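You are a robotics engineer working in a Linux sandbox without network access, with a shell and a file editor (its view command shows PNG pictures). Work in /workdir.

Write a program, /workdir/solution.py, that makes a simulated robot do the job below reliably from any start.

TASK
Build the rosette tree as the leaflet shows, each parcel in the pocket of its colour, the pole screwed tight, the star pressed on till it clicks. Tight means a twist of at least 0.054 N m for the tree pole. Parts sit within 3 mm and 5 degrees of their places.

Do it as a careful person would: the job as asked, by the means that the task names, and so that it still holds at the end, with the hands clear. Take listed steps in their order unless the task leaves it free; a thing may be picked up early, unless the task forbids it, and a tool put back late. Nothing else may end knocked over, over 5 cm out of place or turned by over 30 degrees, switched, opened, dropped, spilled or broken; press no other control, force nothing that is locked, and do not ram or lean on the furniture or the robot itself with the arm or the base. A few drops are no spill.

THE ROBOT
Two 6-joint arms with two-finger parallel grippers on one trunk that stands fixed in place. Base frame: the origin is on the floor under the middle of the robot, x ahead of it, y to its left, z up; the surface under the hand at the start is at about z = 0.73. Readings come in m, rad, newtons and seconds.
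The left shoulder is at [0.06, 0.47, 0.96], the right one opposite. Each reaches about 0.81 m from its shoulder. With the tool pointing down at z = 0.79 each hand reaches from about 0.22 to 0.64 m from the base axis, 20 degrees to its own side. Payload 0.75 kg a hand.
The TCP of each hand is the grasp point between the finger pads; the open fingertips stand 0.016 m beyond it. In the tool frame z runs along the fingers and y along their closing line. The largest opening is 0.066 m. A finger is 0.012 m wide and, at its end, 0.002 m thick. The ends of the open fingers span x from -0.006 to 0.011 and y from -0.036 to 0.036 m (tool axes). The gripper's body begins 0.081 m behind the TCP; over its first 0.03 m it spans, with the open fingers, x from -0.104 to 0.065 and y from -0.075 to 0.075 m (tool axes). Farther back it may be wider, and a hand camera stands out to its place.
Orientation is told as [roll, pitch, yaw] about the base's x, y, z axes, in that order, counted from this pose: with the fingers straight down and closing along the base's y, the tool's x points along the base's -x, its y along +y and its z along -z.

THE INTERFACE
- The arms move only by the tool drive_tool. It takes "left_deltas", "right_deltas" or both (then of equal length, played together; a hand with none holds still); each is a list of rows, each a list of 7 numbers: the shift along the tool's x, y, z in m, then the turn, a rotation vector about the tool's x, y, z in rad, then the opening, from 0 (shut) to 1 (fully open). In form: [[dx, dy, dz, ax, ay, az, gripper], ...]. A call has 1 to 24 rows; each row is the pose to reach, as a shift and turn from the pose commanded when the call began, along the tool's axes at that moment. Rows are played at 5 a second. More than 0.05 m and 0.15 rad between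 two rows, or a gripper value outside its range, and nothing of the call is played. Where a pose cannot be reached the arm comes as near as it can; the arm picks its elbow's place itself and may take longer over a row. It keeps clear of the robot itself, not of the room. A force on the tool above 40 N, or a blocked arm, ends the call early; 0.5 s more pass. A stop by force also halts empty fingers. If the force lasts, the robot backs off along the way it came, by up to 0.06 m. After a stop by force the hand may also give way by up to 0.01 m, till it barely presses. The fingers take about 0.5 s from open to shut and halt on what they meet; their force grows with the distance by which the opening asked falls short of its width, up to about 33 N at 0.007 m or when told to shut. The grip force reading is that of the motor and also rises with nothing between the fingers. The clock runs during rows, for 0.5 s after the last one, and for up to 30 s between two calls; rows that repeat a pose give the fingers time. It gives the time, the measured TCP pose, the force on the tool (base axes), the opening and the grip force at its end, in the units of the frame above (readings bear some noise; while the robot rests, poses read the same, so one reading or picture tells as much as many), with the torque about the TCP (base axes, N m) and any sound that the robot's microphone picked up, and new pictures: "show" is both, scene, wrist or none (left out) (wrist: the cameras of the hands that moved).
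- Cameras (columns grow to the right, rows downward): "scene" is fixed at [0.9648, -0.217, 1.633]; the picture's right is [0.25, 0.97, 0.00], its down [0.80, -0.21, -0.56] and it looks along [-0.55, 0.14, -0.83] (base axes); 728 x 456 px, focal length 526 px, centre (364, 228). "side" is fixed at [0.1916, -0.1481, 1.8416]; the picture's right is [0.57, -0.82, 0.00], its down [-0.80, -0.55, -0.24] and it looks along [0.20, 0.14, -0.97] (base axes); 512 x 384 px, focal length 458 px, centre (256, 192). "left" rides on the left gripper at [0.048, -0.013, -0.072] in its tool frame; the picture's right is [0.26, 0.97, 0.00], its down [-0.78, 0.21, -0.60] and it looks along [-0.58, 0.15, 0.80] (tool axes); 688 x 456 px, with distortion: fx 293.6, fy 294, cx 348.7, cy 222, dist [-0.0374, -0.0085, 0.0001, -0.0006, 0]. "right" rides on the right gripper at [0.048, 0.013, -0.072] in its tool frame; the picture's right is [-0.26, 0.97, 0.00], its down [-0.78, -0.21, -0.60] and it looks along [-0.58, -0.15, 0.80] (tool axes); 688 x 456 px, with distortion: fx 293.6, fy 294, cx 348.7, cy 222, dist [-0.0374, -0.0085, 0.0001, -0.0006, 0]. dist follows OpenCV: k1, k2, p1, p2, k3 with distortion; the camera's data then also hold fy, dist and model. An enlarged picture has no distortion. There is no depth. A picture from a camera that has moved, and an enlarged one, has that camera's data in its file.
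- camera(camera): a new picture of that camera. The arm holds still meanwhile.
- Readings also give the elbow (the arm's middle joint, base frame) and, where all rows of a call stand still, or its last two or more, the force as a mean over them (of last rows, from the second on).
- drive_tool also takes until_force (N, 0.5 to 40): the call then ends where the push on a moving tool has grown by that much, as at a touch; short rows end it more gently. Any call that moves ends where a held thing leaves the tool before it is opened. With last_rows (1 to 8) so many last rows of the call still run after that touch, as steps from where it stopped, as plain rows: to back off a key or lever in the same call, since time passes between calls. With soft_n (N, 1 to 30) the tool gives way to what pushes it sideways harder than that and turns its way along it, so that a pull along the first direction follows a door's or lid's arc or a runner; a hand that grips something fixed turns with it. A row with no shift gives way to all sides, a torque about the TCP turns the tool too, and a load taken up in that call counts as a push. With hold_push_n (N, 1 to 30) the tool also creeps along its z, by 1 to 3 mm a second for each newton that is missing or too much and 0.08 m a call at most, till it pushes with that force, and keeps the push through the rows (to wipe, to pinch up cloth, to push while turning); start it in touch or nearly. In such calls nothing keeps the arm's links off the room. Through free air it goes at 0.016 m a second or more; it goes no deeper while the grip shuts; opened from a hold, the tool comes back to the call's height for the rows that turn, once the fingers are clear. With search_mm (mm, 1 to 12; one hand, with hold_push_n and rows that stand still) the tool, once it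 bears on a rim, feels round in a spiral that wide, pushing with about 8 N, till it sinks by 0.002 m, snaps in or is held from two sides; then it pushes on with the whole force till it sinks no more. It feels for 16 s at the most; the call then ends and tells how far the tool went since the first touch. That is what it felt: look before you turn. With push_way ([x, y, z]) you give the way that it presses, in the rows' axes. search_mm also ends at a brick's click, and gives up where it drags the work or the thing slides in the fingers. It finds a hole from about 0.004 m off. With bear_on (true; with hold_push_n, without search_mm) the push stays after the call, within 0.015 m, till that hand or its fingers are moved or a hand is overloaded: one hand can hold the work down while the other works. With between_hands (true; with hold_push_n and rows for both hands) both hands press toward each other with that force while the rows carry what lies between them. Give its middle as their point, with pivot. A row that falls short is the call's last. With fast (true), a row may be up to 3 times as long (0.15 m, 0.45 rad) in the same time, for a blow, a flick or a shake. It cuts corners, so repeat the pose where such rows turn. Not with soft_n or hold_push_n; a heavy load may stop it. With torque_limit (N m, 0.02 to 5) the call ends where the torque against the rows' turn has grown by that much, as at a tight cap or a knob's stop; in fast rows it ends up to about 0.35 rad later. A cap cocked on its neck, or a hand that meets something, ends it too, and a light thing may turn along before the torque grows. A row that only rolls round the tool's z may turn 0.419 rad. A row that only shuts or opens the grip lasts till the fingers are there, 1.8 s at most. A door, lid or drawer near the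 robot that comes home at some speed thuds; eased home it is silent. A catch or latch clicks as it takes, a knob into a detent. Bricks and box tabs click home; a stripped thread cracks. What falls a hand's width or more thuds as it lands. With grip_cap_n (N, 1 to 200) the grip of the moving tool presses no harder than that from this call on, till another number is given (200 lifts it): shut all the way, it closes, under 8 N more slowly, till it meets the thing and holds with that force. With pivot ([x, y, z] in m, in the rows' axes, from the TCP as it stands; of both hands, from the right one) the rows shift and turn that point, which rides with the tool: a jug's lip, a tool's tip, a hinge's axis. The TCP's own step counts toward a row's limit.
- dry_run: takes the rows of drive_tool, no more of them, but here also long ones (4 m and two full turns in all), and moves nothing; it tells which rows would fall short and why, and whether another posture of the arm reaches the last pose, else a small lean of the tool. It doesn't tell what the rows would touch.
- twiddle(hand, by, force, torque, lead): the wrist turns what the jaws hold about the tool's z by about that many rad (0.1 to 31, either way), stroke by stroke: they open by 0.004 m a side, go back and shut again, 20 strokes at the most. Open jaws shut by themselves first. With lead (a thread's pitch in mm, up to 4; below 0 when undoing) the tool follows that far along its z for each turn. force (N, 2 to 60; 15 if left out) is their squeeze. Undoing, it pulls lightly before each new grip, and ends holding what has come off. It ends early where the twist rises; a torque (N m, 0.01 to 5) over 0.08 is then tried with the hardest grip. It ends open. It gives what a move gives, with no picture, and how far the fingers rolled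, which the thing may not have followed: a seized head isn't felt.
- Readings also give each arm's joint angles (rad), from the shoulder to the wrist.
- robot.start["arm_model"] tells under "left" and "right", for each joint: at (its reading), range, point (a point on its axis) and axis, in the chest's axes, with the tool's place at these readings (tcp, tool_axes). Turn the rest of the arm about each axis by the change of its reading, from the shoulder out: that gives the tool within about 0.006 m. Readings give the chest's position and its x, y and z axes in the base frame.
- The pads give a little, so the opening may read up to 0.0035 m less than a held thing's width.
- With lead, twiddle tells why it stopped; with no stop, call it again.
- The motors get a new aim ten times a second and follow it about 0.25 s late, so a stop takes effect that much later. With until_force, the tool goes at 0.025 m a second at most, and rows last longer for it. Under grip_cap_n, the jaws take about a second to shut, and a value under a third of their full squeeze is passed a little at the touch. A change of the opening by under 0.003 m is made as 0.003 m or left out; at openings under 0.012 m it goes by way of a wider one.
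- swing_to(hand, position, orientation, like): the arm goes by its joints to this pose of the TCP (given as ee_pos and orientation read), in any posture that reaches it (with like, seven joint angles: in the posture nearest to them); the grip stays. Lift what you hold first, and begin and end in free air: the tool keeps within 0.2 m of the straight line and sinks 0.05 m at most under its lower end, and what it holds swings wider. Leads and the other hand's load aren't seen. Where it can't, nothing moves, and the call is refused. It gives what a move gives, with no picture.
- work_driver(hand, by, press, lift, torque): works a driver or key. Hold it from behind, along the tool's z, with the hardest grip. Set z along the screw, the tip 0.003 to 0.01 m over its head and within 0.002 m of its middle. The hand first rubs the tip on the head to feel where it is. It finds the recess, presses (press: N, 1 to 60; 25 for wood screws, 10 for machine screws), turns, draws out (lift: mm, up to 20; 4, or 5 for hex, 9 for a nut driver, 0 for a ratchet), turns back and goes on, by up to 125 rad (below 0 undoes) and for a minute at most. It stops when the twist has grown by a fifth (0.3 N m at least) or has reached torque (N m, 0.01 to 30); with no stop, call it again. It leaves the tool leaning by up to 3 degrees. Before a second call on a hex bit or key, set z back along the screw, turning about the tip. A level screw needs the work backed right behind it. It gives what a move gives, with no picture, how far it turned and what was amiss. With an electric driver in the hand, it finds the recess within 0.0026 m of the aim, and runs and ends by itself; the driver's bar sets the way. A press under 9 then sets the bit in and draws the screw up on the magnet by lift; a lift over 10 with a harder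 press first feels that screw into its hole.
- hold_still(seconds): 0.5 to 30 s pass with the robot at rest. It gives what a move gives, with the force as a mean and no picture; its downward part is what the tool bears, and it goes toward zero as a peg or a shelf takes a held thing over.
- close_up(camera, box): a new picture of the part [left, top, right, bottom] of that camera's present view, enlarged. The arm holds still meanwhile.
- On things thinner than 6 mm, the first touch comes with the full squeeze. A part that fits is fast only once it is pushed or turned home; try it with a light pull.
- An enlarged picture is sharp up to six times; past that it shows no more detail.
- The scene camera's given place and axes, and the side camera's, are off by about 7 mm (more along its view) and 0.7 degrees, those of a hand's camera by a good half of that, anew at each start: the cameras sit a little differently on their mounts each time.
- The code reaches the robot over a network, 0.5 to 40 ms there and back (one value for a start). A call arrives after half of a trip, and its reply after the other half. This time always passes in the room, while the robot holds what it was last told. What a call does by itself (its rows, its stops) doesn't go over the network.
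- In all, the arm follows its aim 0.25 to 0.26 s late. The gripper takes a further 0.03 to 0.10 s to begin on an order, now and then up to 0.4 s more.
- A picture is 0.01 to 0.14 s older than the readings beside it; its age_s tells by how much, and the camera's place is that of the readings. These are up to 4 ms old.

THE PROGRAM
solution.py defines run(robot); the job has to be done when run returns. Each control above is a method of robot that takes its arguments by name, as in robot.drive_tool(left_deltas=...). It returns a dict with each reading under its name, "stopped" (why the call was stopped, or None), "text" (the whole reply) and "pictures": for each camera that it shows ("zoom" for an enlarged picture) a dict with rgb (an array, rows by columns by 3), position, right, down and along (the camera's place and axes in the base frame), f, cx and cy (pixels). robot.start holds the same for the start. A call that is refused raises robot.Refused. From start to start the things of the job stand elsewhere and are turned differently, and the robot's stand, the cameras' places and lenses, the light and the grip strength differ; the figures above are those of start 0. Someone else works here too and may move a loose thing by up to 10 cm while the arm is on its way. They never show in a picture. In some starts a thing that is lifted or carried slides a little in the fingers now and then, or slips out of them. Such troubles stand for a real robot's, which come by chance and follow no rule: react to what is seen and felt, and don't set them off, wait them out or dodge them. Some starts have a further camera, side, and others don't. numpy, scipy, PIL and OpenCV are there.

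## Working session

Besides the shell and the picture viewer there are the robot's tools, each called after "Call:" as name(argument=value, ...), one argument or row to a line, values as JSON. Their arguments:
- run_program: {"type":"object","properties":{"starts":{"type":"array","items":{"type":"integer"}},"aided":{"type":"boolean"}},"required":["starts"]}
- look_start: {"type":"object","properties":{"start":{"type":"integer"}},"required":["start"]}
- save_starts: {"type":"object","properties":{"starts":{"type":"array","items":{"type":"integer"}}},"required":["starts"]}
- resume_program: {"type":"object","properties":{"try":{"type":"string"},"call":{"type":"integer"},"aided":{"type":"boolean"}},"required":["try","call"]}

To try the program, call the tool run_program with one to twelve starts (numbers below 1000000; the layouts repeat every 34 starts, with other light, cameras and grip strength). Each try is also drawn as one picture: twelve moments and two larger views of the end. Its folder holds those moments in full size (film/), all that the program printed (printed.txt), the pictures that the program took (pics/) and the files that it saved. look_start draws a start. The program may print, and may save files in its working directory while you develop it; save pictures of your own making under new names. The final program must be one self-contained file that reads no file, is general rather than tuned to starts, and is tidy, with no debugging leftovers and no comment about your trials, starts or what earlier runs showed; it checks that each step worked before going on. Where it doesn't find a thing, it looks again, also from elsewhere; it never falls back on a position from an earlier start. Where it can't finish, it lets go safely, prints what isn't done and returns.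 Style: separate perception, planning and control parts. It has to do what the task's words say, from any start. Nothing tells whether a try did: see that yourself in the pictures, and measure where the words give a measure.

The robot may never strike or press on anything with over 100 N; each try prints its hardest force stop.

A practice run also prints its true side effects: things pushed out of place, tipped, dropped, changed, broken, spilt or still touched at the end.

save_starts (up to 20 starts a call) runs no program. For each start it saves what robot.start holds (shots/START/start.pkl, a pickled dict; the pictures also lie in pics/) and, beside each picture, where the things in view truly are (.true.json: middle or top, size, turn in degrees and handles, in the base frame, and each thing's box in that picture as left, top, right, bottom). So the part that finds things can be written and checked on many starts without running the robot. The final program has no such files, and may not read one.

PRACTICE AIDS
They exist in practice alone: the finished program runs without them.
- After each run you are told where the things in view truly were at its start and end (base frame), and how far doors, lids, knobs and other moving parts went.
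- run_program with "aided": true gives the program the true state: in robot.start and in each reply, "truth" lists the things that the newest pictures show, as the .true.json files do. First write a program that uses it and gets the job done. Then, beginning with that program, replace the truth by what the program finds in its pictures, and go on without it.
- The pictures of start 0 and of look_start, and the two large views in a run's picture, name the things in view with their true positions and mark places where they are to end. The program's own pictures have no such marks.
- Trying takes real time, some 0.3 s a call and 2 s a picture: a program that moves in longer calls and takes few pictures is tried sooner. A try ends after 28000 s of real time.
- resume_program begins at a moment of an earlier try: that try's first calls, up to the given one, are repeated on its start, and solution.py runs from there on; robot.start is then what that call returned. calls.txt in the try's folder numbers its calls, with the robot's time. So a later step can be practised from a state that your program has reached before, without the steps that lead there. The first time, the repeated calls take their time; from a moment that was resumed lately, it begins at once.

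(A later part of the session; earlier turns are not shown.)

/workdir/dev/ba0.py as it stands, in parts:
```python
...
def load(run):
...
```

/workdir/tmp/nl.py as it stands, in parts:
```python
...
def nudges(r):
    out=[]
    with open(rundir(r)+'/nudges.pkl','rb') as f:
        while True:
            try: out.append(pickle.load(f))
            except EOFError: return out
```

```bash
cd /workdir && cat src/65_build.py
```

```text
# =============================================================================================
# Control: building the tree
# =============================================================================================

class Builder(Crew):
    """Puts the parts in their places.

    attempts:   how often the held part may still be brought to its seat before it is taken anew
    brought:    the part that was last brought to its seat and is not yet known to be there
    unfastened: the pole or the star that is set on but not yet fast, with its run
    rescues:    how many parts may still be shifted ahead of time
    reseatings: how often the star may still be taken off again to be set straight
    """

    SETBACKS, STEPS, ATTEMPTS = 16, 240, 5

    def __init__(self, robot):
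        super().__init__(robot)
        self.attempts, self.brought, self.unfastened, self.rescues, self.reseatings = 0, None, None, 4, 2

    # ----- checks

    def check_base(self, view, screens):
        scene = self.scene
        fit = gauge(BASE, [view], scene.base, [0.002] * 3 + [0.004, 0.004, 0.02], 0.007, scene.others() + screens)
        if fit.support < 0.35:
            raise Trouble("the base is not where it was seen")
        scene.move_base(fit.pose)

    def check_seated(self, part, views, seat):
        """Counts a part as placed if pictures show it in its seat."""
        part.pose, part.spread = seat, [0.002, 0.002, 0.002, 0.05, 0.05, 0.1]
        self.check_lying(part, views, 0.006)
        tilted = part.kind == "parcel" and angle_between(part.pose.R[:, 2], seat.R[:, 2]) > 0.08
        if tilted or abs(part.pose.p[2] - seat.p[2]) > (0.004 if part.kind == "parcel" else 0.0065):
            part.pose = part.pose if part.kind == "parcel" else None
            raise Trouble(f"the {part.name} does not sit in its place")
        part.pose, part.placed, self.brought = Pose(seat.R, self.scene.seat(part).p), True, None

    def inspect(self, part, pose):
        """Close pictures from two sides of where a part may be, by whichever arm can take them."""
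        middle, screens = pose.apply(part.solid.middle), self.scene.others(part)
        for arm in self.arms.values():
            with contextlib.suppress(Trouble):
                self.park(arm.mate)
                arm.grip(FULL_OPENING)
                room, tools = self.planner.room(arm), poses_facing(arm, middle)
                stops = vantages(arm, room, tools, None, [(part.solid, pose)], screens)
                return self.watch(arm, stops, middle, part.sight + 0.012)
        raise Trouble("no arm finds a place to look from")

    def post_watcher(self, run, tools, targets, screens=()):
        """The two postures, the lower one last, in which the free hand sees some targets and is clear of a run."""
        watcher = run.arm.mate
        watcher.grip(FULL_OPENING)
        room = self.planner.room(watcher, [shape for q in run.joints for shape in arm_blocks(run.arm, q)])
        screens = [*self.scene.others(self.scene.pole), *run.arm.hand, *screens]
        stops = vantages(watcher, room, tools, None, targets, screens)
        return sorted(stops, key=lambda q: -watcher.links.forward(q).p[2])

    def adopt(self, arm, seen):
        """Takes over the held part's tilt as the other hand saw it; gives the shift from that hand's world to this."""
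        held = arm.pose @ arm.hold
        held = held.turned(seen.R @ held.R.T, arm.pose.apply(PADS))
        arm.hold = arm.pose.inverse() @ held
        return held.apply(arm.part.tip) - seen.apply(arm.part.tip)

    # ----- the parcels

    def seat_parcel(self, arm, run):
        """Measures the parcel against its pocket and lowers it in."""
        scene, part = self.scene, arm.part
        pocket = scene.base.inverse() @ run.poses[3] @ arm.hold

        def tool(height):
            return scene.base @ pocket.shifted((POCKET_DEPTH + height) * UP) @ arm.hold.inverse()

        def check_upright():
            if angle_between((arm.pose @ arm.hold).R[:, 2], UP) > 0.1:
                raise Trouble(f"the {part.name} has tipped in the hand")

        self.travel(arm, run.joints[0])
        self.check_held(arm)
        check_upright()
        arm.line(tool(0.007), pace=0.6)
        self.check_base(self.check_held(arm, 0.045), [(part.solid, arm.pose @ arm.hold)])
        tip = arm.hold.apply(part.tip)
        arm.home_in(tool(0.002), tip)
        for height in (-0.0005, -0.003, -0.006):
            arm.edge_to(tool(height), tip, scene.base.p[2])
        self.check_held(arm)
        if (scene.base.inverse() @ arm.pose @ arm.hold).apply(part.tip)[2] > -0.0035:
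            raise Trouble(f"the {part.name} does not go into its pocket")
        view = self.let_go(arm, run.opening, run.poses[-1].p - run.poses[-2].p)
        self.check_seated(part, [view], scene.base @ pocket)

    # ----- the pole

    def watch_foot(self, run):
        """Has the free hand look at the pole's foot from two sides and stay there; gives the pictures."""
        base, watcher = self.scene.base, run.arm.mate
        stops = self.post_watcher(run, poses_facing(watcher, base.p + 0.01 * UP), [(POLE_HEEL, base)])
        return self.watch(watcher, stops, base.p + 0.02 * UP, 0.05)

    def check_hanging_pole(self, arm, run):
        """Has the free hand measure the held pole against the base."""
        scene, foot = self.scene, Pose(None, -POLE_LENGTH * UP)
        arm.relax()
        views = self.watch_foot(run)
        held = arm.pose @ arm.hold
        views = [anchored_on_base(view, scene, [(POLE, held)]) for view in views]
        screens = [*scene.others(), (BASE, scene.base)]
        fit = gauge_crosswise(POLE_FOOT, views, held @ foot, [0.004] * 3 + [0.05, 0.05, 0.001], 0.012, screens)
        if fit.support < 0.5:
            raise Trouble("the pole's foot is not in sight")
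        shift = self.adopt(arm, fit.pose @ foot.inverse())
        arm.hold = arm.pose.inverse() @ (arm.pose @ arm.hold).shifted(-shift[2] * UP)
        scene.move_base(scene.base.shifted(shift * [1, 1, 0]))

    def pole_gap(self, watcher):
        """How high the foot of the pole stands over the base."""
        scene = self.scene
        view = anchored_on_base(watcher.look(scene.base.p + 0.02 * UP, 0.05), scene)
        return gauge_gap(view, scene.base, scene.others(scene.pole) + view.screens)

    def seat_pole(self, arm, run):
        """Sets the pole's stud into the base while the other hand watches, and screws it tight."""
        scene, pole = self.scene, arm.part
        upright = scene.base.inverse() @ run.poses[1] @ arm.hold

        def tool(gap):
            return scene.base @ upright.shifted(gap * UP) @ arm.hold.inverse()

        self.travel(arm, run.joints[0])
        with contextlib.suppress(Askew):
            self.check_held(arm)
        arm.line(tool(STUD_LENGTH + 0.012), pace=0.6)
        self.check_hanging_pole(arm, run)
        tip = arm.hold.apply(pole.tip)
        arm.line(tool(STUD_LENGTH + 0.007), pace=0.6)
        arm.home_in(tool(STUD_LENGTH + 0.002), tip, tolerance=0.0005)
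        for depth in (0.0005, 0.0025, 0.0045):
            arm.edge_to(tool(STUD_LENGTH - depth), tip, scene.base.p[2])
        with contextlib.suppress(Trouble):
            self.check_hanging_pole(arm, run)
        x, y, z = (scene.base.inverse() @ arm.pose @ arm.hold).apply(pole.tip)
        if z > -0.0017 or math.hypot(x, y) > 0.004:
            raise Trouble("the pole's stud does not go into the base")
        run.poses[1] = tool(0)
        pole.pose, arm.part, self.unfastened = scene.seat(pole), None, (pole, run)
        self.screw(arm, run)

    def screw(self, arm, run):
        """Turns the pole stroke by stroke until it is down and has been turned well beyond that; then tightens it."""
        scene, pole = self.scene, self.scene.pole
        angle = (len(run.poses) - 2) * 2 * np.pi / pole.turns
        grasp, gap, turned_when_down = scene.base.inverse() @ run.poses[1], np.inf, 0.0

        def turn(goal, sink=0.0):
            """Takes the hand round the pole, to an angle from where the strokes begin."""
            start = arm.pose
            by = goal - rot_log(start.R @ (scene.base @ grasp).R.T)[2]
            shares = np.linspace(0, 1, int(abs(by) / 0.12) + 2)[1:]
            arm.through([start.turned(rot_z(by * share), scene.base.p).shifted(-UP * sink * share) for share in shares])

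        for _ in range(int(50 / angle)):
            if arm.opening:
                arm.home_in(scene.base @ grasp, lead=0 * UP, tolerance=0.001)
                arm.grip(0, rows=5, grip_cap_n=pole.squeeze if gap > 0.0015 else HARDEST_GRIP)
            if arm.width < 0.003:
                pole.pose = self.unfastened = None
                raise Missing("the pole does not stand in the base")
            turn(-angle, 0.001)
            arm.relax()
            arm.grip(run.opening)
            gap = self.pole_gap(arm.mate)
            turned_when_down += angle * (gap < 0.0006)
            if gap < 0.0006 and turned_when_down > 9:
                arm.line(backed_off(arm.pose), pace=0.6)
                return self.tighten()
            turn(0)
        raise Trouble("the pole does not screw down")

    def reach_round_pole(self, run):
        """Brings a hand's open fingers round the standing pole; gives the pole's top as that hand sees it."""
        arm, top = run.arm, self.scene.pole.pose
        arm.grip(run.opening)
        self.travel(arm, run.joints[0])
        view = arm.look(run.poses[1].apply(PADS), 0.05)
        fit = gauge(POLE, [view], top, [0.004, 0.004, 0.0005] + [0.001] * 3, 0.012, arm.mate.hand)
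        if fit.support < 0.5:
            raise Trouble("the pole is not where it was seen")
        tool = run.poses[1].shifted(fit.pose.p - top.p)
        arm.line(tool, pace=0.6)
        arm.home_in(tool, lead=0 * UP, tolerance=0.001)
        return fit.pose.p

    def tighten(self):
        """Turns the pole until the pads of both hands slip, where both can reach it; that doubles one hand's twist."""
        pole, runs = self.scene.pole, self.planner.twin_stroke()
        if runs:
            for arm in self.arms.values():
                self.park(arm)
            centres = {run.arm: self.reach_round_pole(run) for run in runs}
            for arm in centres:
                arm.grip(0, rows=6, grip_cap_n=HARDEST_GRIP)
            arm.turn_with_mate(centres, -min(run.poses[1].gap(run.poses[-2])[1] for run in runs))
            twist = PAD_FRICTION * pole.radius * sum(arm.squeeze for arm in centres if arm.width > 0.003)
            for run in runs:
                run.arm.grip(run.opening)
            for arm in centres:
                arm.line(backed_off(arm.pose), pace=0.6)
            if twist < SAFE_TWIST:
                raise Trouble("the hands have no firm hold of the pole")
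        pole.placed, self.unfastened = True, None

    # ----- what goes onto the pole

    def gauge_from_aside(self, arm, views):
        """The pose of the held part in pictures of the other hand."""
        part = arm.part
        pose, support = gauge_shown(part, views, arm.pose @ arm.hold, arm.hand, arm.width, self.scene.others(part))
        if support < 0.45:
            raise Askew(f"the {part.name} does not sit well in the hand")
        return pose

    def watch_entry(self, arm, run):
        """Has the free hand measure the held part against the pole's top and stay there.

        Gives the top's pose as the holding arm has to take it, and a means to see the part again from there.
        """
        scene, part, top, watcher = self.scene, arm.part, self.scene.pole.pose, arm.mate
        held, tall = arm.pose @ arm.hold, part.solid.quads[..., 2].max() - part.tip[2]
        middle, radius = top.p + tall / 2 * UP, max(0.04 + tall / 2, part.radius)
        shown, screens = (part.gripped(arm.width, 0), held), [*scene.others(scene.pole), (part.solid, held)]
        tools = poses_facing(watcher, held.apply(part.tip), (1.1, 1.22, 1.34))
        stops = self.post_watcher(run, tools, [(POLE_TOP, top), shown], [shown])
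        stops.sort(key=lambda q: abs(unit(watcher.links.forward(q).p - top.p) @ arm.pose.R[:, 1]))
        views = self.watch(watcher, stops, middle + 0.012 * UP, radius)
        changes = [bearings(view, POLE_TOP, top, 0.3, screens) for view in views]
        views = [view.moved(change) for view, change in zip(views, changes)]
        shift = self.adopt(arm, self.gauge_from_aside(arm, views))
        return top.shifted(shift), lambda: watcher.look(middle - 0.018 * UP, radius).moved(changes[-1].shifted(shift))

    def enter(self, arm, axes, top, look):
        """Works the held part, with some axes, onto the pole's top; each step is checked in a picture from `look`."""
        part, depth, most = arm.part, -0.002, np.array([0.0015, 0.0015, 0.004])

        def tool(depth):
            return Pose(axes, top.apply(-depth * UP - part.tip)) @ arm.hold.inverse()

        arm.line(tool(-0.009), pace=0.6)
        arm.home_in(tool(depth), arm.hold.apply(part.tip))
        for _ in range(16):
            for stride in part.strides:
                arm.edge_to(tool(depth + stride), arm.hold.apply(part.tip), top.p[2])
            arm.relax()
            view, held, pads = look(), arm.pose @ arm.hold, arm.pose.apply(PADS)
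            seen, across = self.gauge_from_aside(arm, [view]), sight_axes(view, top.p)[1:]
            slip = across.T @ across @ ((seen @ held.inverse()).apply(pads) - pads)
            arm.hold = arm.pose.inverse() @ held.shifted(np.clip(slip, -most, most))
            x, y, z = top.inverse().apply((arm.pose @ arm.hold).apply(part.tip))
            depth, off, tilt = max(-z, -0.002), math.hypot(x, y), angle_between(seen.R[:, 2], top.R[:, 2])
            if tilt > 0.35 or off > 0.005:
                break
            if depth > part.entered and tilt < 0.16:
                return
            if off > 0.0008:
                arm.edge_to(tool(depth), arm.hold.apply(part.tip), top.p[2])
        raise Trouble(f"the {part.name} does not go onto the pole")

    def thread(self, arm, run):
        """Sets the held part on the pole's top while the other hand watches, and guides it down to its seat."""
        scene, part, axes = self.scene, arm.part, (run.poses[3] @ arm.hold).R
        arm.sounds.clear()
        hover = Pose(axes, scene.pole.pose.apply(0.028 * UP - part.tip))
        self.travel(arm, arm.links.inverse(hover @ arm.hold.inverse(), run.joints[0]))
        with contextlib.suppress(Askew):
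            self.check_held(arm)
        top, look = self.watch_entry(arm, run)
        if angle_between((arm.pose @ arm.hold).R[:, 2], top.R[:, 2]) > 0.16:
            raise Trouble(f"the {part.name} has tipped in the hand")
        self.enter(arm, axes, top, look)
        seat = Pose(axes, scene.seat(part).p + top.p - scene.pole.pose.p)
        arm.line(seat.shifted(0.0025 * UP) @ arm.hold.inverse(), pace=0.5)
        view = self.let_go(arm, run.opening, run.poses[-1].p - run.poses[-2].p)
        if part.kind != "star":
            return self.check_seated(part, [view], seat)
        part.pose, part.spread = seat.shifted(0.004 * UP), [0.002, 0.002, 0.004, 0.05, 0.05, 0.1]
        self.park(arm.mate)
        self.press_star(part, run)

    def check_star(self, arm, star):
        """Measures the star on the pole. One that sits askew counts as a loose part that is to be taken again."""
        self.check_lying(star, [arm.look(star.pose.p + 0.02 * UP, star.sight)], 0.008)
        turns = [rot_log(star.pose.R @ seat.R.T) for seat in star.alike(self.scene.seat(star))]
        if self.reseatings and np.abs(turns * np.array([0.6, 0.6, 1])).max(1).min() > 0.07:
            self.reseatings -= 1
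            raise Trouble("the star sits askew on the pole")

    def press_star(self, star, run):
        """Bears on the star's shoulders, harder and harder, until it clicks."""
        def clicked():
            return any("snap" in sound or "click" in sound for sound in arm.sounds)

        arm, start, self.unfastened = run.arm, run.arm.pose, None
        self.check_star(arm, star)
        self.unfastened = star, run
        pads = [0.0105 * np.sign(-start.R[2, 0]), 0.001, 0.004]
        tool = Pose(start.R, star.pose.apply(0.0365 * UP) - start.R @ pads)
        arm.line(start.shifted(0.04 * UP), pace=0.6)
        arm.grip(0.022)
        arm.line(tool.shifted(0.02 * UP), pace=0.6)
        arm.home_in(tool.shifted(0.002 * UP), lead=0.006 * UP)
        arm.nudge(tool.shifted(-0.001 * UP), floor=np.inf)
        rest = arm.motor
        for force in range(2, 42, 2):
            if clicked() or arm.force[2] > 34:
                break
            arm.press(rest, force)
        arm.relax()
        arm.line(arm.pose.shifted(0.025 * UP), pace=0.6)
        arm.line(backed_off(arm.pose), pace=0.6)
        if not clicked():
            raise Trouble("the star has not clicked")
        star.placed, self.unfastened, self.brought = True, None, None

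    # ----- the job

    def run_errand(self, errand):
        self.attempts = 0
        self.take(errand.part, errand.take)
        if errand.spot:
            return self.put_down(self.holder, errand.spot)
        self.attempts = self.ATTEMPTS * (2 if errand.part.kind == "pole" else 1)

    def deliver(self, arm):
        """Brings the held part to its seat."""
        part, self.attempts = arm.part, self.attempts - 1
        self.park(arm.mate)
        run = self.planner.put(arm, part, self.taken.grasp.firm, arm.hold)
        if not run:
            self.attempts = 0
            raise Trouble(f"the {part.name} cannot be brought on as it is held")
        self.brought = part
        {"parcel": self.seat_parcel, "pole": self.seat_pole}.get(part.kind, self.thread)(arm, run)

    def fasten(self, part, run):
        """Goes back to the pole or the star that is not fast yet."""
        arm = run.arm
        self.park(arm.mate)
        arm.grip(run.opening)
        tool = backed_off(run.poses[1]) if part.kind == "pole" else run.poses[-1]
        self.travel(arm, arm.links.inverse(tool, run.joints[1]))
        if part.kind == "star":
            return self.press_star(part, run)
        self.watch_foot(run)
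        arm.line(run.poses[1], pace=0.6)
        self.screw(arm, run)

    def seek_on_tree(self, part):
        """Looks whether a part that was brought has got to its seat after all, or has stuck on the pole's top."""
        scene = self.scene
        if part.kind not in ("pole", "star"):
            with contextlib.suppress(Trouble):
                seat = scene.seat(part)
                self.check_seated(part, self.inspect(part, seat), seat)
        if scene.pole.placed and not part.pose:
            with contextlib.suppress(Trouble):
                pose, spread = scene.cocked_poses(part)[0]
                views = self.inspect(part, pose)
                part.pose, part.spread = pose, spread
                self.check_lying(part, views, 0.006)

    def recover(self):
        """Gets the hands clear, and free unless they may try again; then seeks what is not known to be somewhere."""
        scene = self.scene
        for arm in self.arms.values():
            self.get_clear(arm)
        if self.holder and self.attempts:
            return
        if self.holder:
            self.brought = None
            self.put_down(self.holder)
        if self.brought and not self.brought.pose:
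            self.seek_on_tree(self.brought)
        if not all(part.pose for part in scene.parts):
            self.survey([part for part in scene.loose() if not self.unfastened or part is not self.unfastened[0]])
            self.rescues = max(self.rescues, 1)

    def step(self):
        """Does the next thing that has to be done."""
        scene = self.scene
        if not scene.base:
            self.first_survey()
            if not all(part.pose for part in scene.parts):
                raise Missing("not all parts have been found")
        elif self.unfastened:
            self.fasten(*self.unfastened)
        elif self.holder:
            self.deliver(self.holder)
        elif self.rescues:
            errand = self.planner.rescue()
            self.rescues = self.rescues - 1 if errand else 0
            if errand:
                self.run_errand(errand)
        elif errand := self.planner.next_errand():
            self.run_errand(errand)
        else:
            for part in scene.due():
                part.pose = None
            raise Missing(f"there is no way to bring the {part.name}")

    def build(self):
        """Works until all is placed or one part has met too many setbacks; gives the last trouble, if any is left."""
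        trouble, setbacks = None, collections.Counter()
        for _ in range(self.STEPS):
            left = len(self.scene.loose())
            if not left or setbacks[left] > self.SETBACKS:
                break
            try:
                if trouble and self.scene.base:
                    self.recover()
                else:
                    self.step()
                trouble = None
            except (Trouble, ValueError, IndexError, cv2.error) as new:
                print(f"Setback: {new}.")
                trouble = new
                setbacks[left] += 1
        return trouble

    def finish(self):
        """Lays down what is still held and takes both hands away."""
        for arm in self.arms.values() if self.scene.base else ():
            with contextlib.suppress(Trouble):
                self.get_clear(arm)
                if arm.part:
                    self.put_down(arm)
            with contextlib.suppress(Trouble):
                self.park(arm)


def run(robot):
    builder = Builder(robot)
    trouble = builder.build()
    builder.finish()
    left = [part.name for part in builder.scene.loose()]
    print(f"Not done ({trouble}); not in place: {', '.join(left)}" if left else "The tree is built.")
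```

```bash
cd /workdir && cat src/15_shapes.py && cat tmp/gv.py tmp/d3.py tmp/gm.py dev/harness.py dev/resume.sh && ls dev tmp | head -150
```

```text
# =============================================================================================
# The shapes of the parts and of the hand
# =============================================================================================

class Solid:
    """A surface of quadrilaterals that knows which of its edges a camera sees.

    Each loft is a stack of closed rings, listed so that the outside is on the right when one
    walks along the rings' own way (counter-clockwise) with the next ring overhead. It comes with
    one material per band; bands whose material is None only hide other things.
    """

    def __init__(self, *lofts):
        self.lofts, quads, materials, edges, sides = lofts, [], [], [], []
        for rings, bands in lofts:
            count, first = rings.shape[1], len(quads)
            for k, j in itertools.product(range(len(bands)), range(count)):
                here, after = first + k * count + j, (j + 1) % count
                quads.append([rings[k, j], rings[k, after], rings[k + 1, after], rings[k + 1, j]])
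                materials.append(bands[k])
                edges.append([rings[k, after], rings[k + 1, after]])
                sides.append([here, here - j + after])
                if k:
                    edges.append([rings[k, j], rings[k, after]])
                    sides.append([here, here - count])
        self.quads = np.array(quads)
        self.normals = unit(np.cross(self.quads[:, 2] - self.quads[:, 0], self.quads[:, 3] - self.quads[:, 1]))
        drawn = np.array([m is not None for m in materials])[np.array(sides)].all(1)
        self.edges, self.sides = np.array(edges)[drawn], np.array(sides)[drawn]
        self.sharp = (self.normals[self.sides[:, 0]] * self.normals[self.sides[:, 1]]).sum(1) < 0.8

    @property
    def middle(self):
        return self.edges.mean((0, 1))

    def joined(self, others):
        """This solid together with others, each given with its pose in this one's frame."""
        lofts = [(pose.apply(rings), bands) for other, pose in others for rings, bands in other.lofts]
        return Solid(*self.lofts, *lofts)

    def squashed(self, factor):
        """This solid made narrower along y."""
        return Solid(*((rings * [1, factor, 1], bands) for rings, bands in self.lofts))

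    def cloud(self, spacing):
        """Points all over the surface, about `spacing` apart."""
        points = []
        for a, b, c, d in self.quads:
            u, v = (np.linspace(0, 1, int(np.linalg.norm(spans, axis=1).max() / spacing) + 2)[:, None]
                    for spans in ([b - a, c - d], [d - a, c - b]))
            points.append(((a + u * (b - a)) * (1 - v[:, None]) + (d + u * (c - d)) * v[:, None]).reshape(-1, 3))
        points = np.concatenate(points)
        return points[np.unique(np.round(points / spacing / 0.7), axis=0, return_index=True)[1]]

    def facing(self, eye):
        return ((eye - self.quads[:, 0]) * self.normals).sum(1) > 0

    def hides(self, points, eye):
        """Which points lie behind this solid, seen from `eye`."""
        front = self.facing(eye)
        quads, normals, rays = self.quads[front] - eye, self.normals[front], points - eye
        walls = np.cross(np.roll(quads, -1, axis=1), quads)
        within = (rays @ walls.reshape(-1, 3).T).reshape(len(points), len(quads), 4).min(2) >= -1e-14
        return (within & (rays @ normals.T < (quads[:, 0] * normals).sum(1) - 1.5e-4)).any(1)

    def outline(self, eye, spacing):
        """Points and directions along the creases and contours that are seen from `eye`."""
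        front = self.facing(eye)[self.sides].sum(1)
        edges = self.edges[(front == 1) | (self.sharp & (front == 2))]
        spans = edges[:, 1] - edges[:, 0]
        ends = np.cumsum(np.linalg.norm(spans, axis=1))
        places = np.arange(spacing / 2, ends[-1], spacing)
        which = np.searchsorted(ends, places)
        along = unit(spans[which])
        points = edges[which, 1] - along * (ends[which] - places)[:, None]
        seen = ~self.hides(points, eye)
        return points[seen], along[seen]


def ring(xy, z):
    return np.c_[xy, np.full(len(xy), z)]


def lathe(profile, bands, count=24):
    """A loft round the z axis through (radius, height) points in millimetres, from the foot up."""
    angles = np.arange(count) * 2 * np.pi / count
    circle = np.c_[np.cos(angles), np.sin(angles)] * 2 / (1 + math.cos(np.pi / count))
    return np.array([ring(r * circle, z) for r, z in profile]) / 1000, bands


def prism(polygon, profile, bands, centre=(0, 0)):
    """A loft of a polygon through (scale, height) points, in millimetres."""
    return np.array([ring(scale * np.array(polygon) + centre, z) for scale, z in profile]) / 1000, bands


SQUARE = [(0.5, -0.5), (0.5, 0.5), (-0.5, 0.5), (-0.5, -0.5)]
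CROSS = [rot_z(k * np.pi / 2)[:2, :2] @ corner
         for k in range(4) for corner in [(13.1, -2.05), (13.1, 2.05), (2.05, 2.05)]]
BORE = [(6.5, 0), (5.55, -0.95)]
POCKETS = [(colour, np.array([0.036 * x, 0.036 * y, -0.008]))
           for colour, x, y in [("blue", 1, 1), ("blue", -1, -1), ("red", 1, -1), ("red", -1, 1)]]
BASE_HEIGHT, POCKET_DEPTH, POLE_LENGTH, STUD_LENGTH = 0.022, 0.008, 0.230, 0.0065

# Each part's frame lies in the middle of its top; the star's at the mouth of its socket.
BEAD = Solid(lathe([(5.55, -9.05), (6.5, -10), (8.8, -10), (10.1, -8.5), (10.8, -6.7), (11, -5), (10.8, -3.3),
                    (10.1, -1.5), (8.8, 0)] + BORE + [(5.55, -9.05)], ["bore"] + ["red"] * 8 + ["bore"] * 2))
TRUNK = Solid(lathe([(0, -50), (13, -50), (13, -0.2), (12.8, 0)] + BORE + [(5.55, -49)], ["brown"] * 4 + ["bore"] * 2))
POLE = Solid(lathe([(0, -236.5), (3, -236.5), (3, -230), (5, -230), (5, -1.8), (3.2, 0), (0, 0)],
                   ["steel"] * 2 + ["wood"] * 4))
POLE_TOP = Solid(lathe([(5, -30), (5, -1.8), (3.2, 0), (0, 0)], ["wood"] * 3))
POLE_FOOT = Solid(lathe([(0, -6.5), (3, -6.5), (3, 0), (5, 0), (5, 60)], ["steel"] * 2 + ["wood"] * 2))
POLE_HEEL = Solid(lathe([(0, 0), (5, 0), (5, 5)], ["wood"] * 2))
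PARCEL = Solid(prism(SQUARE, [(0, -24), (23, -24), (26, -22.45), (26, 0), (0, 0)], ["paper"] * 4),
               prism(CROSS, [(1, -21.5), (1, 0.2), (0, 0.2)], ["ribbon"] * 2))
POST = Solid(lathe([(0, -9), (4, -9), (4, 0), (0, 0)], ["wood"] * 3))
LEAFLET = Solid(prism([(0, -215), (4, -215), (4, 215), (0, 215)], [(1, 0), (1, 330), (0.9, 331)], ["paper"] * 2))


def base_solid(size=120, pocket=27, hole=3.5):
    lofts = [prism(SQUARE, [(size, -8), (size, 0), (size - 1, 0)], ["brown"] * 2),
             lathe([(8, 0), (hole, 0), (hole, -8)], ["brown", "bore"])]
    for colour, floor in POCKETS:
        rings, bands = prism(SQUARE, [(size / 2, 0), (pocket, 0), (pocket, -8), (0, -8)],
                             ["brown", "brown", colour], 1000 * floor[:2])
        rings[0, :, :2] += np.sign(floor[:2]) * size / 4000 - floor[:2]
        lofts.append((rings, bands))
    return Solid(*lofts)


BASE = base_solid()


def rosette_solid(radius, foot):
    """The hub in the hull of the pleats, which only hides things."""
    hull = [(0, -15), (radius, -foot), (radius, 5.4 - foot), (11.1, -11.7)]
    return Solid(lathe(hull + [(11, -11.6), (11, 0)] + BORE + [(5.55, -14)], [None] * 4 + ["wood"] * 2 + ["bore"] * 2))


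def pleated_solid(radius, foot, count, phase):
    """The hub and the zigzag rim of a rosette whose pleats are turned by some share of a pleat."""
    rim = [(radius - 0.2, -foot - 0.1), (radius, -foot), (radius - 0.2, 0.1 - foot)]
    rings, bands = lathe([(10.5, -15.1), *rim, (10.5, -14.9)], [None, "card", "card", None], 2 * count)
    rings[:, ::2, 2] += np.array([3.3, 5.5, 5.5, 5.5, 3.3])[:, None] / 1000
    hub = lathe([(5.55, -15), (11, -15), (11, 0)] + BORE + [(5.55, -15)], [None] + ["wood"] * 2 + ["bore"] * 2)
    return Solid((rings @ rot_z(2 * np.pi * phase / count).T, bands), hub)


def star_solid():
    angles = np.pi / 2 + np.arange(10) * np.pi / 5
    points = np.c_[np.cos(angles), np.sin(angles)] * np.tile([25, 12.3], 5)[:, None]
    rings, bands = prism(points, [(0, -4), (1, -4), (1, 4), (0, 4)], ["glitter"] * 3, (0, 27))
    socket = lathe([(5.3, 10), (5.3, 1), (6.3, 0), (9.7, 0), (9.7, 16), (0, 16)], ["bore"] * 2 + ["gold"] * 3)
    return Solid((rings[..., [2, 0, 1]], bands), socket)


STAR = star_solid()
PADS = np.array([0.004, 0.0, 0.012])


@functools.lru_cache(64)
def fingers(width):
    """Both fingers at an opening, in the tool's frame."""
    sections = [(-72, -20, 20, 7.5, 29), (-52, -29, 28, 6.8, 28), (-34, -22.5, 17, 5.0, 25), (16.3, -1.6, 8.3, 0, 1.6)]
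    rings = np.array([ring([(x1, y0), (x1, y1), (x0, y1), (x0, y0)], z) for z, x0, x1, y0, y1 in sections])
    rings = np.r_[rings, rings[-1:] * 0 + rings[-1].mean(0)] / 1000 + [0, width / 2, 0]
    return Solid(*[(side + [0, 0.001, 0], [None] * 4) for side in (rings, rings[:, ::-1] * [1, -1, 1])])


def slab(outline, y0, y1):
    """A part of the hand: an outline in the tool's x and z, drawn out along y."""
    rings, bands = prism(outline, [(0, y0), (1, y0), (1, y1), (0, y1)], [None] * 3, np.zeros(2))
    rings[[0, -1], :, :2] = rings[1, :, :2].mean(0)
    return rings[..., [0, 2, 1]], bands


def hand_body(side):
    """The fingers' rail, the motor and wrist, the hand's camera, and the bracket opposite."""
    camera = 13 if side == "right" else -13
    return Solid(slab([(-35, -72), (30, -72), (30, -102), (-35, -102)], -75, 75),
                 slab([(-35, -102), (35, -102), (35, -225), (-35, -225)], -40, 40),
                 slab([(43, -71), (65, -71), (65, -93), (30, -105), (30, -90)], camera - 14, camera + 14),
                 slab([(-35, -95), (-95, -88), (-104, -93), (-113, -115), (-80, -135), (-35, -125)], -35, 35))
exec(open('tmp/pre.py').read()); exec(open('dev/harness.py').read())
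def rundir(r): return sorted(glob.glob('runs/*'))[-1] if r=='last' else f'runs/{r}' if '_' in str(r) else glob.glob(f'runs/{int(r):03d}_*')[0]
def gauges(r):
    out={}
    with open(rundir(r)+'/gauges.pkl','rb') as f:
        while True:
            try: g=pickle.load(f); out[g['k']]=g
            except EOFError: return out
def thumb(fit,k,label,size=300,crop=True):
    im=draw(fit,k,crop,size); im=(255*(im/255.)**0.7).astype(np.uint8); cv2.putText(im,label,(3,12),0,0.4,(0,255,255)); return im
if sys.argv[0].endswith('gv.py'):
    # usage: gv.py run cols size ks...
    G=gauges(sys.argv[1]); ims=[]
    ks=[k for a in sys.argv[4:] for k in (range(int(a.split('-')[0]),int(a.split('-')[-1])+1) if a[0].isdigit() else [k for k in G if a in G[k]['name']]) if k in G]
    for k in ks:
        f=G[k]['fit']
        for j in range(len(f.views)): ims.append(thumb(f,j,G[k]['name'].replace('check_','')+' %.2f'%f.support,int(sys.argv[3]),not os.environ.get('FULL')))
    grid(ims,int(sys.argv[2]))
exec(open('tmp/gv.py').read())
def state(r,c=None):
    fs=sorted(glob.glob(rundir(r)+'/state_*.pkl'),key=lambda f:int(f.split('_')[-1][:-4]))
    return pickle.load(open(fs[0] if c is None else rundir(r)+f'/state_{c}.pkl','rb'))[0]
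def refind(r,c,verbose=()):
    b=state(r); V=pickle.load(open(rundir(r)+f'/survey_{c}.pkl','rb'))
    for v in V: v.screens=[(fingers(v.width),v.tool)]
    S=Scene(); S.leaflet,S.mat,S.base=b.scene.leaflet,b.scene.mat,b.scene.base
    F=Finder(S,V,b.casts,S.screens()); F.tried=[]
    bf=globals()['best_fit']
    def spy(solid,views,guesses,*a,**k):
        f=bf(solid,views,guesses,*a,**k); part=sys._getframe(1).f_locals.get('part')
        if part: F.tried.append((part.name,f,guesses[0][0].p))
        return f
    globals()['best_fit']=spy
    try: F.find_parts(S.parts)
    finally: globals()['best_fit']=bf
    return S,F
def topimg(T):
    l=T.light; im=np.dstack([l+T.tint.imag-(T.tint.real+T.tint.imag)/3,l-(T.tint.real+T.tint.imag)/3,l+T.tint.real-(T.tint.real+T.tint.imag)/3])
    return np.clip(170*np.exp(0.7*im),0,255).astype(np.uint8)
if sys.argv[0].endswith('d3.py'):
    ims=[]
    for a in sys.argv[1:]:
        r,c=a.split('@'); S,F=refind(r,c)
        print(a,'missing',[p.name for p in S.parts if not p.pose]); print('  ',' '.join('%s%s:%.2f%s'%(n.split()[0][:3],n.split()[-1][:2],f.support,'' if f.support>0.5 else '@'+mm(f.pose.p)) for n,f,_ in F.tried))
        for p in S.parts:
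            if not p.pose:
                L,least=F.likeness(p); print('  peaks',p.name,[(mm(xy),round(float(L[tuple(TopView.cell(xy))]),2)) for _,xy in F.peaks(L,0.05,4)],least)
        ims.append(topimg(F.low)[50:560,100:1130])
    cv2.imwrite('tmp/a.png',np.vstack(ims))
exec(open('tmp/gv.py').read())
# usage: gm.py cols size run:k,k,k ...
ims=[]
for a in sys.argv[3:]:
    r,ks=a.split(':'); G=gauges(r)
    for k in ks.split(','):
        full=k.endswith('f'); k=int(k.rstrip('f')); f=G[k]['fit']
        for j in range(len(f.views)): ims.append(thumb(f,j,r[-2:]+' '+G[k]['name'].replace('check_','')+' %.2f'%f.support,int(sys.argv[2]),not full))
grid(ims,int(sys.argv[1]))
import types, traceback
SOL=types.ModuleType('sol'); sys.modules['sol']=SOL
for _n,_c in list(globals().items()):
    if isinstance(_c,type) and _c.__module__ in(__name__,'builtins','sol') and _n[0].isupper(): _c.__module__='sol'; setattr(SOL,_n,_c)
def _vget(s):
    d=dict(s.__dict__); d['rgb']=cv2.imencode('.jpg',s.rgb,[cv2.IMWRITE_JPEG_QUALITY,96,cv2.IMWRITE_JPEG_SAMPLING_FACTOR,cv2.IMWRITE_JPEG_SAMPLING_FACTOR_444])[1]; return d
def _vset(s,d): s.__dict__.update(d); s.rgb=cv2.imdecode(d['rgb'],1)
View.__getstate__=_vget; View.__setstate__=_vset
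Arm.__getstate__=lambda s:{k:v for k,v in s.__dict__.items() if k not in('robot','reply')}
MAXT=24; MAXTIME=7200
class DEV: inner=[]; depth=0; troubles=0; robot=None; builder=None; t0=time.time(); n0=0; k=0
def ncall(): return DEV.n0+(DEV.robot.n if DEV.robot else 0)
def log(*a):
    with open('log.txt','a') as o: print('#%d %.0fs'%(ncall(),time.time()-DEV.t0),*a,file=o)
def mm(v): return '['+' '.join('%.1f'%x for x in np.array(v)*1e3)+']'
def deg(v): return '['+' '.join('%.1f'%x for x in np.degrees(v))+']'
def solid_name(s):
    for n in 'POLE_HEEL BEAD TRUNK POLE POLE_TOP POLE_FOOT PARCEL BASE STAR'.split():
        if globals()[n].quads.shape==s.quads.shape and np.allclose(globals()[n].quads,s.quads): return n
    return 'ROSETTE'
def watch_gauge(f):
    def g(solid,views,pose,*a,**k):
        DEV.depth+=1
        try: fit=f(solid,views,pose,*a,**k)
        finally: DEV.depth-=1
        if f.__name__ in('gauge_rim','gauge_crosswise'): DEV.inner.append(fit)
        if f.__name__=='gauge_shown':
            inner,DEV.inner=DEV.inner,[]
            if DEV.robot:
                for one in (inner if solid.kind=='rosette' else inner[-1:]):
                    DEV.k+=1; name=f'g{DEV.k} {sys._getframe(2).f_code.co_name} {solid.name.replace(" ","_")}'
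                    log('  ',name,'n%d sup %.2f'%(len(one.views),one.support),'d',mm(one.pose.p-pose.p),deg(rot_log(one.pose.R@pose.R.T)))
                    with open('gauges.pkl','ab') as o: pickle.dump(dict(k=DEV.k,name=name,fit=one,f=f.__name__,pose=pose,a=a,kw=k),o)
            return fit
        if not DEV.depth: DEV.inner=[]
        if DEV.robot and not DEV.depth:
            if f.__name__=='gauge_lying': pose=solid.pose
            DEV.k+=1; who=sys._getframe(1).f_code.co_name; name=f'g{DEV.k} {who} {solid.name.replace(" ","_") if isinstance(solid,Part) else solid_name(solid)}'
            log('  ',name,'n%d sup %.2f'%(len(fit.views),fit.support),'d',mm(fit.pose.p-pose.p),deg(rot_log(fit.pose.R@pose.R.T)))
            with open('gauges.pkl','ab') as o: pickle.dump(dict(k=DEV.k,name=name,fit=fit,f=f.__name__,pose=pose,a=a if f.__name__!='gauge_lying' else a[:1],kw=k),o)
        return fit
    return g
gauge,gauge_held,gauge_lying,gauge_shown,gauge_crosswise,gauge_rim=map(watch_gauge,(gauge,gauge_held,gauge_lying,gauge_shown,gauge_crosswise,gauge_rim))
def wrap_method(cls,name,before=None,after=None):
    f=getattr(cls,name)
    def g(s,*a,**k):
        if before: before(s,*a,**k)
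        r=f(s,*a,**k)
        if after: after(s,r,*a,**k)
        return r
    setattr(cls,name,g)
def checkpoint(b,*a):
    pickle.dump((b,ncall(),DEV.k),open(f'state_{ncall()}.pkl','wb'))
def _errand(b,e):
    if time.time()-DEV.t0>MAXTIME: raise KeyboardInterrupt
    DEV.builder=b; checkpoint(b); r=e.take; log('ERRAND',e.part.name,r.arm.side,'lean',r.grasp.lean,'cost %.1f'%e.cost,'at',mm(e.part.centre),'spot '+mm(e.spot.p) if e.spot else '')
wrap_method(Builder,'run_errand',_errand)
def _deliver(b,arm): checkpoint(b); log('DELIVER',arm.part.name,b.attempts)
wrap_method(Builder,'deliver',_deliver)
wrap_method(Builder,'recover',lambda b:log('RECOVER'))
_nudge=Arm.nudge; _play=Arm.play
def play(s,commands,**o):
    f=sys._getframe(1)
    if f.f_code.co_name=='nudge': L=f.f_locals; DEV.last=dict(side=s.side,q=s.q.copy(),motor=s.motor.copy(),prev=s.aim_joints.copy(),way=L['way'].copy(),target=L['target'].copy(),cmd=commands[0].copy(),free=L['floor'],learned={k:v.copy() for k,v in s.learned_lag.items()},J=L['J'].copy(),t0=s.reply and s.reply['t'],who=sys._getframe(3).f_code.co_name,part=s.part and s.part.name)
    return _play(s,commands,**o)
def nudge(s,*a,**k):
    r=_nudge(s,*a,**k)
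    if DEV.robot:
        d=DEV.last; log('      nudge',mm(r),'step',mm(d['target']-d['motor']),'err',mm(s.motor-d['target']))
        with open('nudges.pkl','ab') as o: pickle.dump(dict(d,after=s.motor.copy(),miss=r,n=ncall(),t=s.reply['t'],force=s.force),o)
    return r
Arm.nudge=nudge; Arm.play=play
wrap_method(Arm,'grip',None,lambda s,r,o,*a,**k:o==0 and log('   grip',s.width,s.reply[s.side+'_grasp_force']))
wrap_method(Arm,'press',None,lambda s,r,rest,f:log('   press',f,mm(s.pose.p-s.links.forward(rest+s.offsets).p),s.force,s.sounds))
wrap_method(Arm,'turn_with_mate',None,lambda s,r,*a:log('   TWIN',s.squeeze,s.mate.squeeze,s.width,s.mate.width,s.sounds,s.mate.sounds))
wrap_method(Planner,'twin_stroke',None,lambda s,r:DEV.robot and (log('   twin',[(x.arm.side,round(x.cost,1)) for x in r]),r or print('NO TWIN')))
wrap_method(Arm,'note',lambda s,r:'heard' in r['text'] and 'snap' not in r['text'] and print('#%d'%ncall(),[l for l in r['text'].splitlines() if l.startswith('heard')]))
wrap_method(Builder,'adopt',None,lambda s,r,*a:log('   adopt shift',mm(r)))
wrap_method(Builder,'check_hanging_pole',None,lambda s,r,*a:log('   FOOT',mm((s.scene.base.inverse()@a[0].pose@a[0].hold).apply(s.scene.pole.tip))))
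wrap_method(Builder,'pole_gap',None,lambda s,r,*a:log('   GAP %.2f'%(r*1e3)))
_ab=angle_between
def angle_between(a,b):
    r=_ab(a,b); f=sys._getframe(1)
    if f.f_code.co_name=='enter': L=f.f_locals; log('   ENTRY depth %.1f off %.1f tilt %.0f slip'%(-L['z']*1e3,math.hypot(L['x'],L['y'])*1e3,np.degrees(r)),mm(L['slip']))
    return r
_build=Builder.step
def _step(b):
    try: _build(b)
    except (ValueError,IndexError,cv2.error): log(traceback.format_exc()); print('FAULT',traceback.format_exc()[-500:]); raise
Builder.step=_step
def _finder(s,scene,views,*a):
    if DEV.robot: pickle.dump(views,open(f'survey_{ncall()}.pkl','wb'))
wrap_method(Finder,'__init__',_finder)
wrap_method(Finder,'find_parts',None,lambda s,r,*a:DEV.robot and log('SURVEY missing:',[p.name for p in s.scene.loose() if not p.pose]))
_ti=Trouble.__init__
def _trouble(s,*a):
    _ti(s,*a)
    if DEV.robot:
        log('TROUBLE',*a); DEV.troubles+=1
        if DEV.troubles>=MAXT: raise KeyboardInterrupt
Trouble.__init__=_trouble
RESUME=None
_run=run
def run(robot):
    DEV.robot=robot=Rec(robot)
    try:
        if RESUME:
            b,DEV.n0,DEV.k=pickle.load(open(RESUME,'rb')); robot.n0=DEV.n0
            for arm in b.arms.values():
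                rested=arm.rested; arm.robot=robot; arm.read(robot.start) if arm.side+'_ee_pos' in robot.start else None; arm.rested=rested
            b.scene.__dict__.setdefault('refuted',[]); b.__dict__.setdefault('reseatings',2); l,r=b.arms.values(); l.mate,r.mate=r,l
            for p,f in zip(b.scene.parts,Scene().parts): p.__dict__.pop('gripped',0); p.__dict__.pop('shown',0); p.__dict__.update({k:v for k,v in f.__dict__.items() if k not in p.__dict__})
            if '_prep' in globals(): DEV.builder=b; _prep(b,robot)
            DEV.builder=b; t=b.build(); b.finish(); print('left',[p.name for p in b.scene.loose()],t)
        else: _run(robot)
    except (Exception,KeyboardInterrupt):
        if DEV.builder: checkpoint(DEV.builder)
        log(traceback.format_exc()); print('ABORT' if 'KeyboardInterrupt' in traceback.format_exc() else traceback.format_exc()[-700:])
    import resource; log('END rss',resource.getrusage(0).ru_maxrss//1024); print('calls',ncall(),'real %.0fs'%(time.time()-DEV.t0))
#!/bin/bash
# usage: resume.sh try call [maxtime] [more dev files]
cd /workdir; f=/workdir/runs/$1/state_$2.pkl; echo "RESUME='$f'; MAXTIME=${3:-7200}" > tmp/res.py; shift; shift; shift
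dev/build.sh dev/harness.py tmp/res.py "$@"; ls $f
dev:
ba0.py
base0.py
build.sh
devtools.py
e1.py
e10.py
e11.py
e12.py
e13.py
e14.py
e15.py
e16.py
e17.py
e2.py
e3.py
e4.py
e5.py
e6.py
e7.py
e8.py
e9.py
exp1.py
exp2.py
harness.py
ik0.py
kin0.py
plot.py
resume.sh
s1.py
s2.py
t1.py
t2.py
x5.py

tmp:
B.pkl
a.png
a1.py
a2.py
a3.py
a4.py
a5.py
a6.py
a7.py
b.png
ba2.py
big0.pkl
big5.pkl
big8.pkl
c.png
cal5.txt
cal_004_start0.pkl
cal_004_start5.pkl
cal_004_start8.pkl
cov.py
d.png
d0.py
d1.py
d2.py
d3.py
d4.py
d5.py
dev031.pkl
e.py
ev_rim.py
ev_shown.py
g1.py
gm.py
gv.py
h1.py
h2.py
h3.py
hov.pkl
lg.sh
m0.png
m1.txt
m12.png
m18.png
m2.txt
m6.png
mem.py
mk_tracks.py
mkb.py
mkscenes.py
mock.py
nd.py
nl.py
o0.png
o1.txt
o10.png
o2.txt
ortho.py
p1.py
p2.py
pg.py
pl.py
pl2.py
pl3.py
pl4.py
pl5.py
pl6.py
pl7.py
pre.py
prep.py
q1.py
q2.py
q3.py
q4.py
q5.py
q6.py
r1.py
r2.py
r3.py
r4.py
rb.py
res.py
rim.pkl
route.pkl
rv.py
scene0.pkl
scene15.pkl
scene16.pkl
scene17.pkl
scene18.pkl
scene2.pkl
scene3.pkl
scene7.pkl
scene_0.pkl
scene_1.pkl
scene_10.pkl
scene_11.pkl
scene_12.pkl
scene_15.pkl
scene_16.pkl
scene_17.pkl
scene_18.pkl
scene_2.pkl
scene_3.pkl
scene_4.pkl
scene_5.pkl
scene_6.pkl
scene_7.pkl
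scene_8.pkl
scene_9.pkl
show.py
src_041
src_042
src_043
src_044
```

```bash
cd /workdir && cat tmp/sub.py tmp/lg.sh tmp/mkb.py && cat > tmp/nt.py <<'E'
import pickle,glob,numpy as np
first=[];last=[]
for d in sorted(glob.glob('runs/04[6-9]_*')+glob.glob('runs/05*_*')):
    try: f=open(d+'/nudges.pkl','rb')
    except: continue
    N=[]
    while True:
        try: N.append(pickle.load(f))
        except EOFError: break
    for i,n in enumerate(N):
        if n['who']=='run_errand' : first.append((np.linalg.norm(n['miss']),d,n['n'],n['miss']))
        if n['who']=='take' and (i+1==len(N) or N[i+1]['who']!='take'): last.append((np.linalg.norm(n['miss']),d,n['n'],n['miss']))
import collections
print(collections.Counter(n['who'] for n in N))
for L in first,last:
    L.sort(key=lambda x:-x[0]); print(len(L),np.percentile([x[0] for x in L],[50,90,99])*1e3)
    for x in L[:14]: print('  %.1f'%(x[0]*1e3),x[1],x[2],np.round(x[3]*1e3,1))
E
python3 tmp/nt.py
```

```text
def sub(p,*pairs):
    p='/workdir/'+p; s=open(p).read()
    for a,b in zip(pairs[::2],pairs[1::2]):
        assert s.count(a)==1,(p,a,s.count(a)); s=s.replace(a,b)
    open(p,'w').write(s)
#!/bin/bash
# usage: lg.sh run_startS from to [n=include nudges]
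awk -v a=$2 -v b=$3 '{n=substr($1,2)+0} /^#/ && n>=a && n<=b' /workdir/runs/$1/log.txt | { [ -n "$4" ] && cat || grep -v nudge; } | sed -E 's/^(#[0-9]+) [0-9]+s +/\1 /; s/check_//; s/ +/ /g' | cut -c1-120
exec(open('tmp/gv.py').read())
B=[];W=[]
for r in sorted(glob.glob('runs/04[89]*')+glob.glob('runs/05[45]*')):
    r=r[5:]
    if not os.path.exists(f'runs/{r}/gauges.pkl'): continue
    try: G=gauges(r)
    except Exception as e: print(r,e); continue
    for k,g in G.items():
        if 'bearings POLE_TOP' in g['name']: B.append((r,k,g))
        if 'held' in g['name']: W.append((g['name'].split()[-1].split('_')[-1],g['fit'].views[0].width,g['fit'].support,r,k))
pickle.dump(B,open('tmp/B.pkl','wb'))
S=np.array([g['fit'].support for _,_,g in B]); D=np.array([np.linalg.norm(g['fit'].pose.p-g['pose'].p) for _,_,g in B])*1e3
print(len(B),np.histogram(S,np.arange(0,1.11,.1))[0],np.histogram(D,np.arange(0,17,1))[0])
print([(r[2:],k,round(s,2),round(d)) for (r,k,g),s,d in zip(B,S,D) if s<0.5 or d>7.5])
for kind in set(w[0] for w in W):
    w=sorted((round(x[1]*1e3,1),round(x[2],2),x[3][2:],x[4]) for x in W if x[0]==kind); print(kind,len(w),w[:9] if kind=='rosette' else w[:3],w[-1][0])
Counter({'home_in': 241, 'edge_to': 122, 'take': 20, 'press_star': 1})Traceback (most recent call last):
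  File "/workdir/tmp/nt.py", line 16, in <module>
    L.sort(key=lambda x:-x[0]); print(len(L),np.percentile([x[0] for x in L],[50,90,99])*1e3)
                                             ~~~~~~~~~~~~~^^^^^^^^^^^^^^^^^^^^^^^^^^^^^^
    return _quantile_unchecked(
        a, q, axis, out, overwrite_input, method, keepdims, weights)
    return _ureduce(a,
                    func=_quantile_ureduce_func,
    ...<5 lines>...
                    overwrite_input=overwrite_input,
                    method=method)
    r = func(a, **kwargs)
    result = _quantile(arr,
                       quantiles=q,
    ...<2 lines>...
                       out=out,
                       weights=wgt)
    slices_having_nans = np.isnan(arr[-1, ...])
                                  ~~~^^^^^^^^^
IndexError: index -1 is out of bounds for axis 0 with size 0
```

```bash
cd /workdir && cat > tmp/nt.py <<'E'
import pickle,glob,numpy as np
first=[];last=[]
for d in sorted(glob.glob('runs/04[6-9]_*')+glob.glob('runs/05*_*')):
    try: f=open(d+'/nudges.pkl','rb')
    except: continue
    N=[]
    while True:
        try: N.append(pickle.load(f))
        except EOFError: break
    for i,n in enumerate(N):
        if n['who']=='take':
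            first.append((np.linalg.norm(n['miss']),d,n['n'],n['miss']))
            j=i
            while j+1<len(N) and N[j+1]['who']=='home_in' and N[j+1]['n']-N[j]['n']<4: j+=1
            if j>i: last.append((np.linalg.norm(N[j]['miss']),d,N[j]['n'],N[j]['miss']))
for L in first,last:
    L.sort(key=lambda x:-x[0]); print(len(L),np.percentile([x[0] for x in L],[50,90,99])*1e3)
    for x in L[:10]: print('  %.1f'%(x[0]*1e3),x[1],x[2],np.round(x[3]*1e3,1))
E
python3 tmp/nt.py
```

```text
579 [1.61220287 2.93941839 5.06958288]
  24.7 runs/055_start71 1578 [-0.  -1.8 24.6]
  21.6 runs/055_start71 1536 [-0.2 -1.8 21.5]
  21.4 runs/055_start71 1607 [ 1.4  0.9 21.3]
  20.9 runs/055_start71 1559 [-0.7 -0.9 20.8]
  20.7 runs/055_start71 1501 [ 0.5  0.9 20.7]
  6.0 runs/048_start52 1515 [-5.9 -0.3  1. ]
  4.8 runs/048_start12 224 [2.4 3.3 2.5]
  4.7 runs/047_start5 1578 [-2.8  0.4 -3.7]
  4.7 runs/048_start11 941 [-4.2  2.1  0. ]
  4.6 runs/049_start14 716 [-3.  -2.7 -2.3]
574 [0.75745601 1.2569275  2.89713916]
  27.1 runs/055_start71 1510 [ 0.   0.8 27.1]
  26.2 runs/055_start71 1566 [ 0.8 -1.  26.2]
  22.9 runs/055_start71 1611 [ 4.3  0.5 22.5]
  3.2 runs/055_start70 1518 [1.5 0.5 2.8]
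  3.1 runs/054_start6 1112 [1.2 1.4 2.5]
  2.9 runs/049_start1 1457 [1.8 0.2 2.3]
  2.9 runs/055_start70 868 [ 1.2 -0.6  2.5]
  2.8 runs/049_start12 1270 [2.  1.4 1.5]
  2.7 runs/055_start76 1761 [1.3 0.9 2.2]
  2.7 runs/055_start71 1453 [1.2 1.7 1.7]
```

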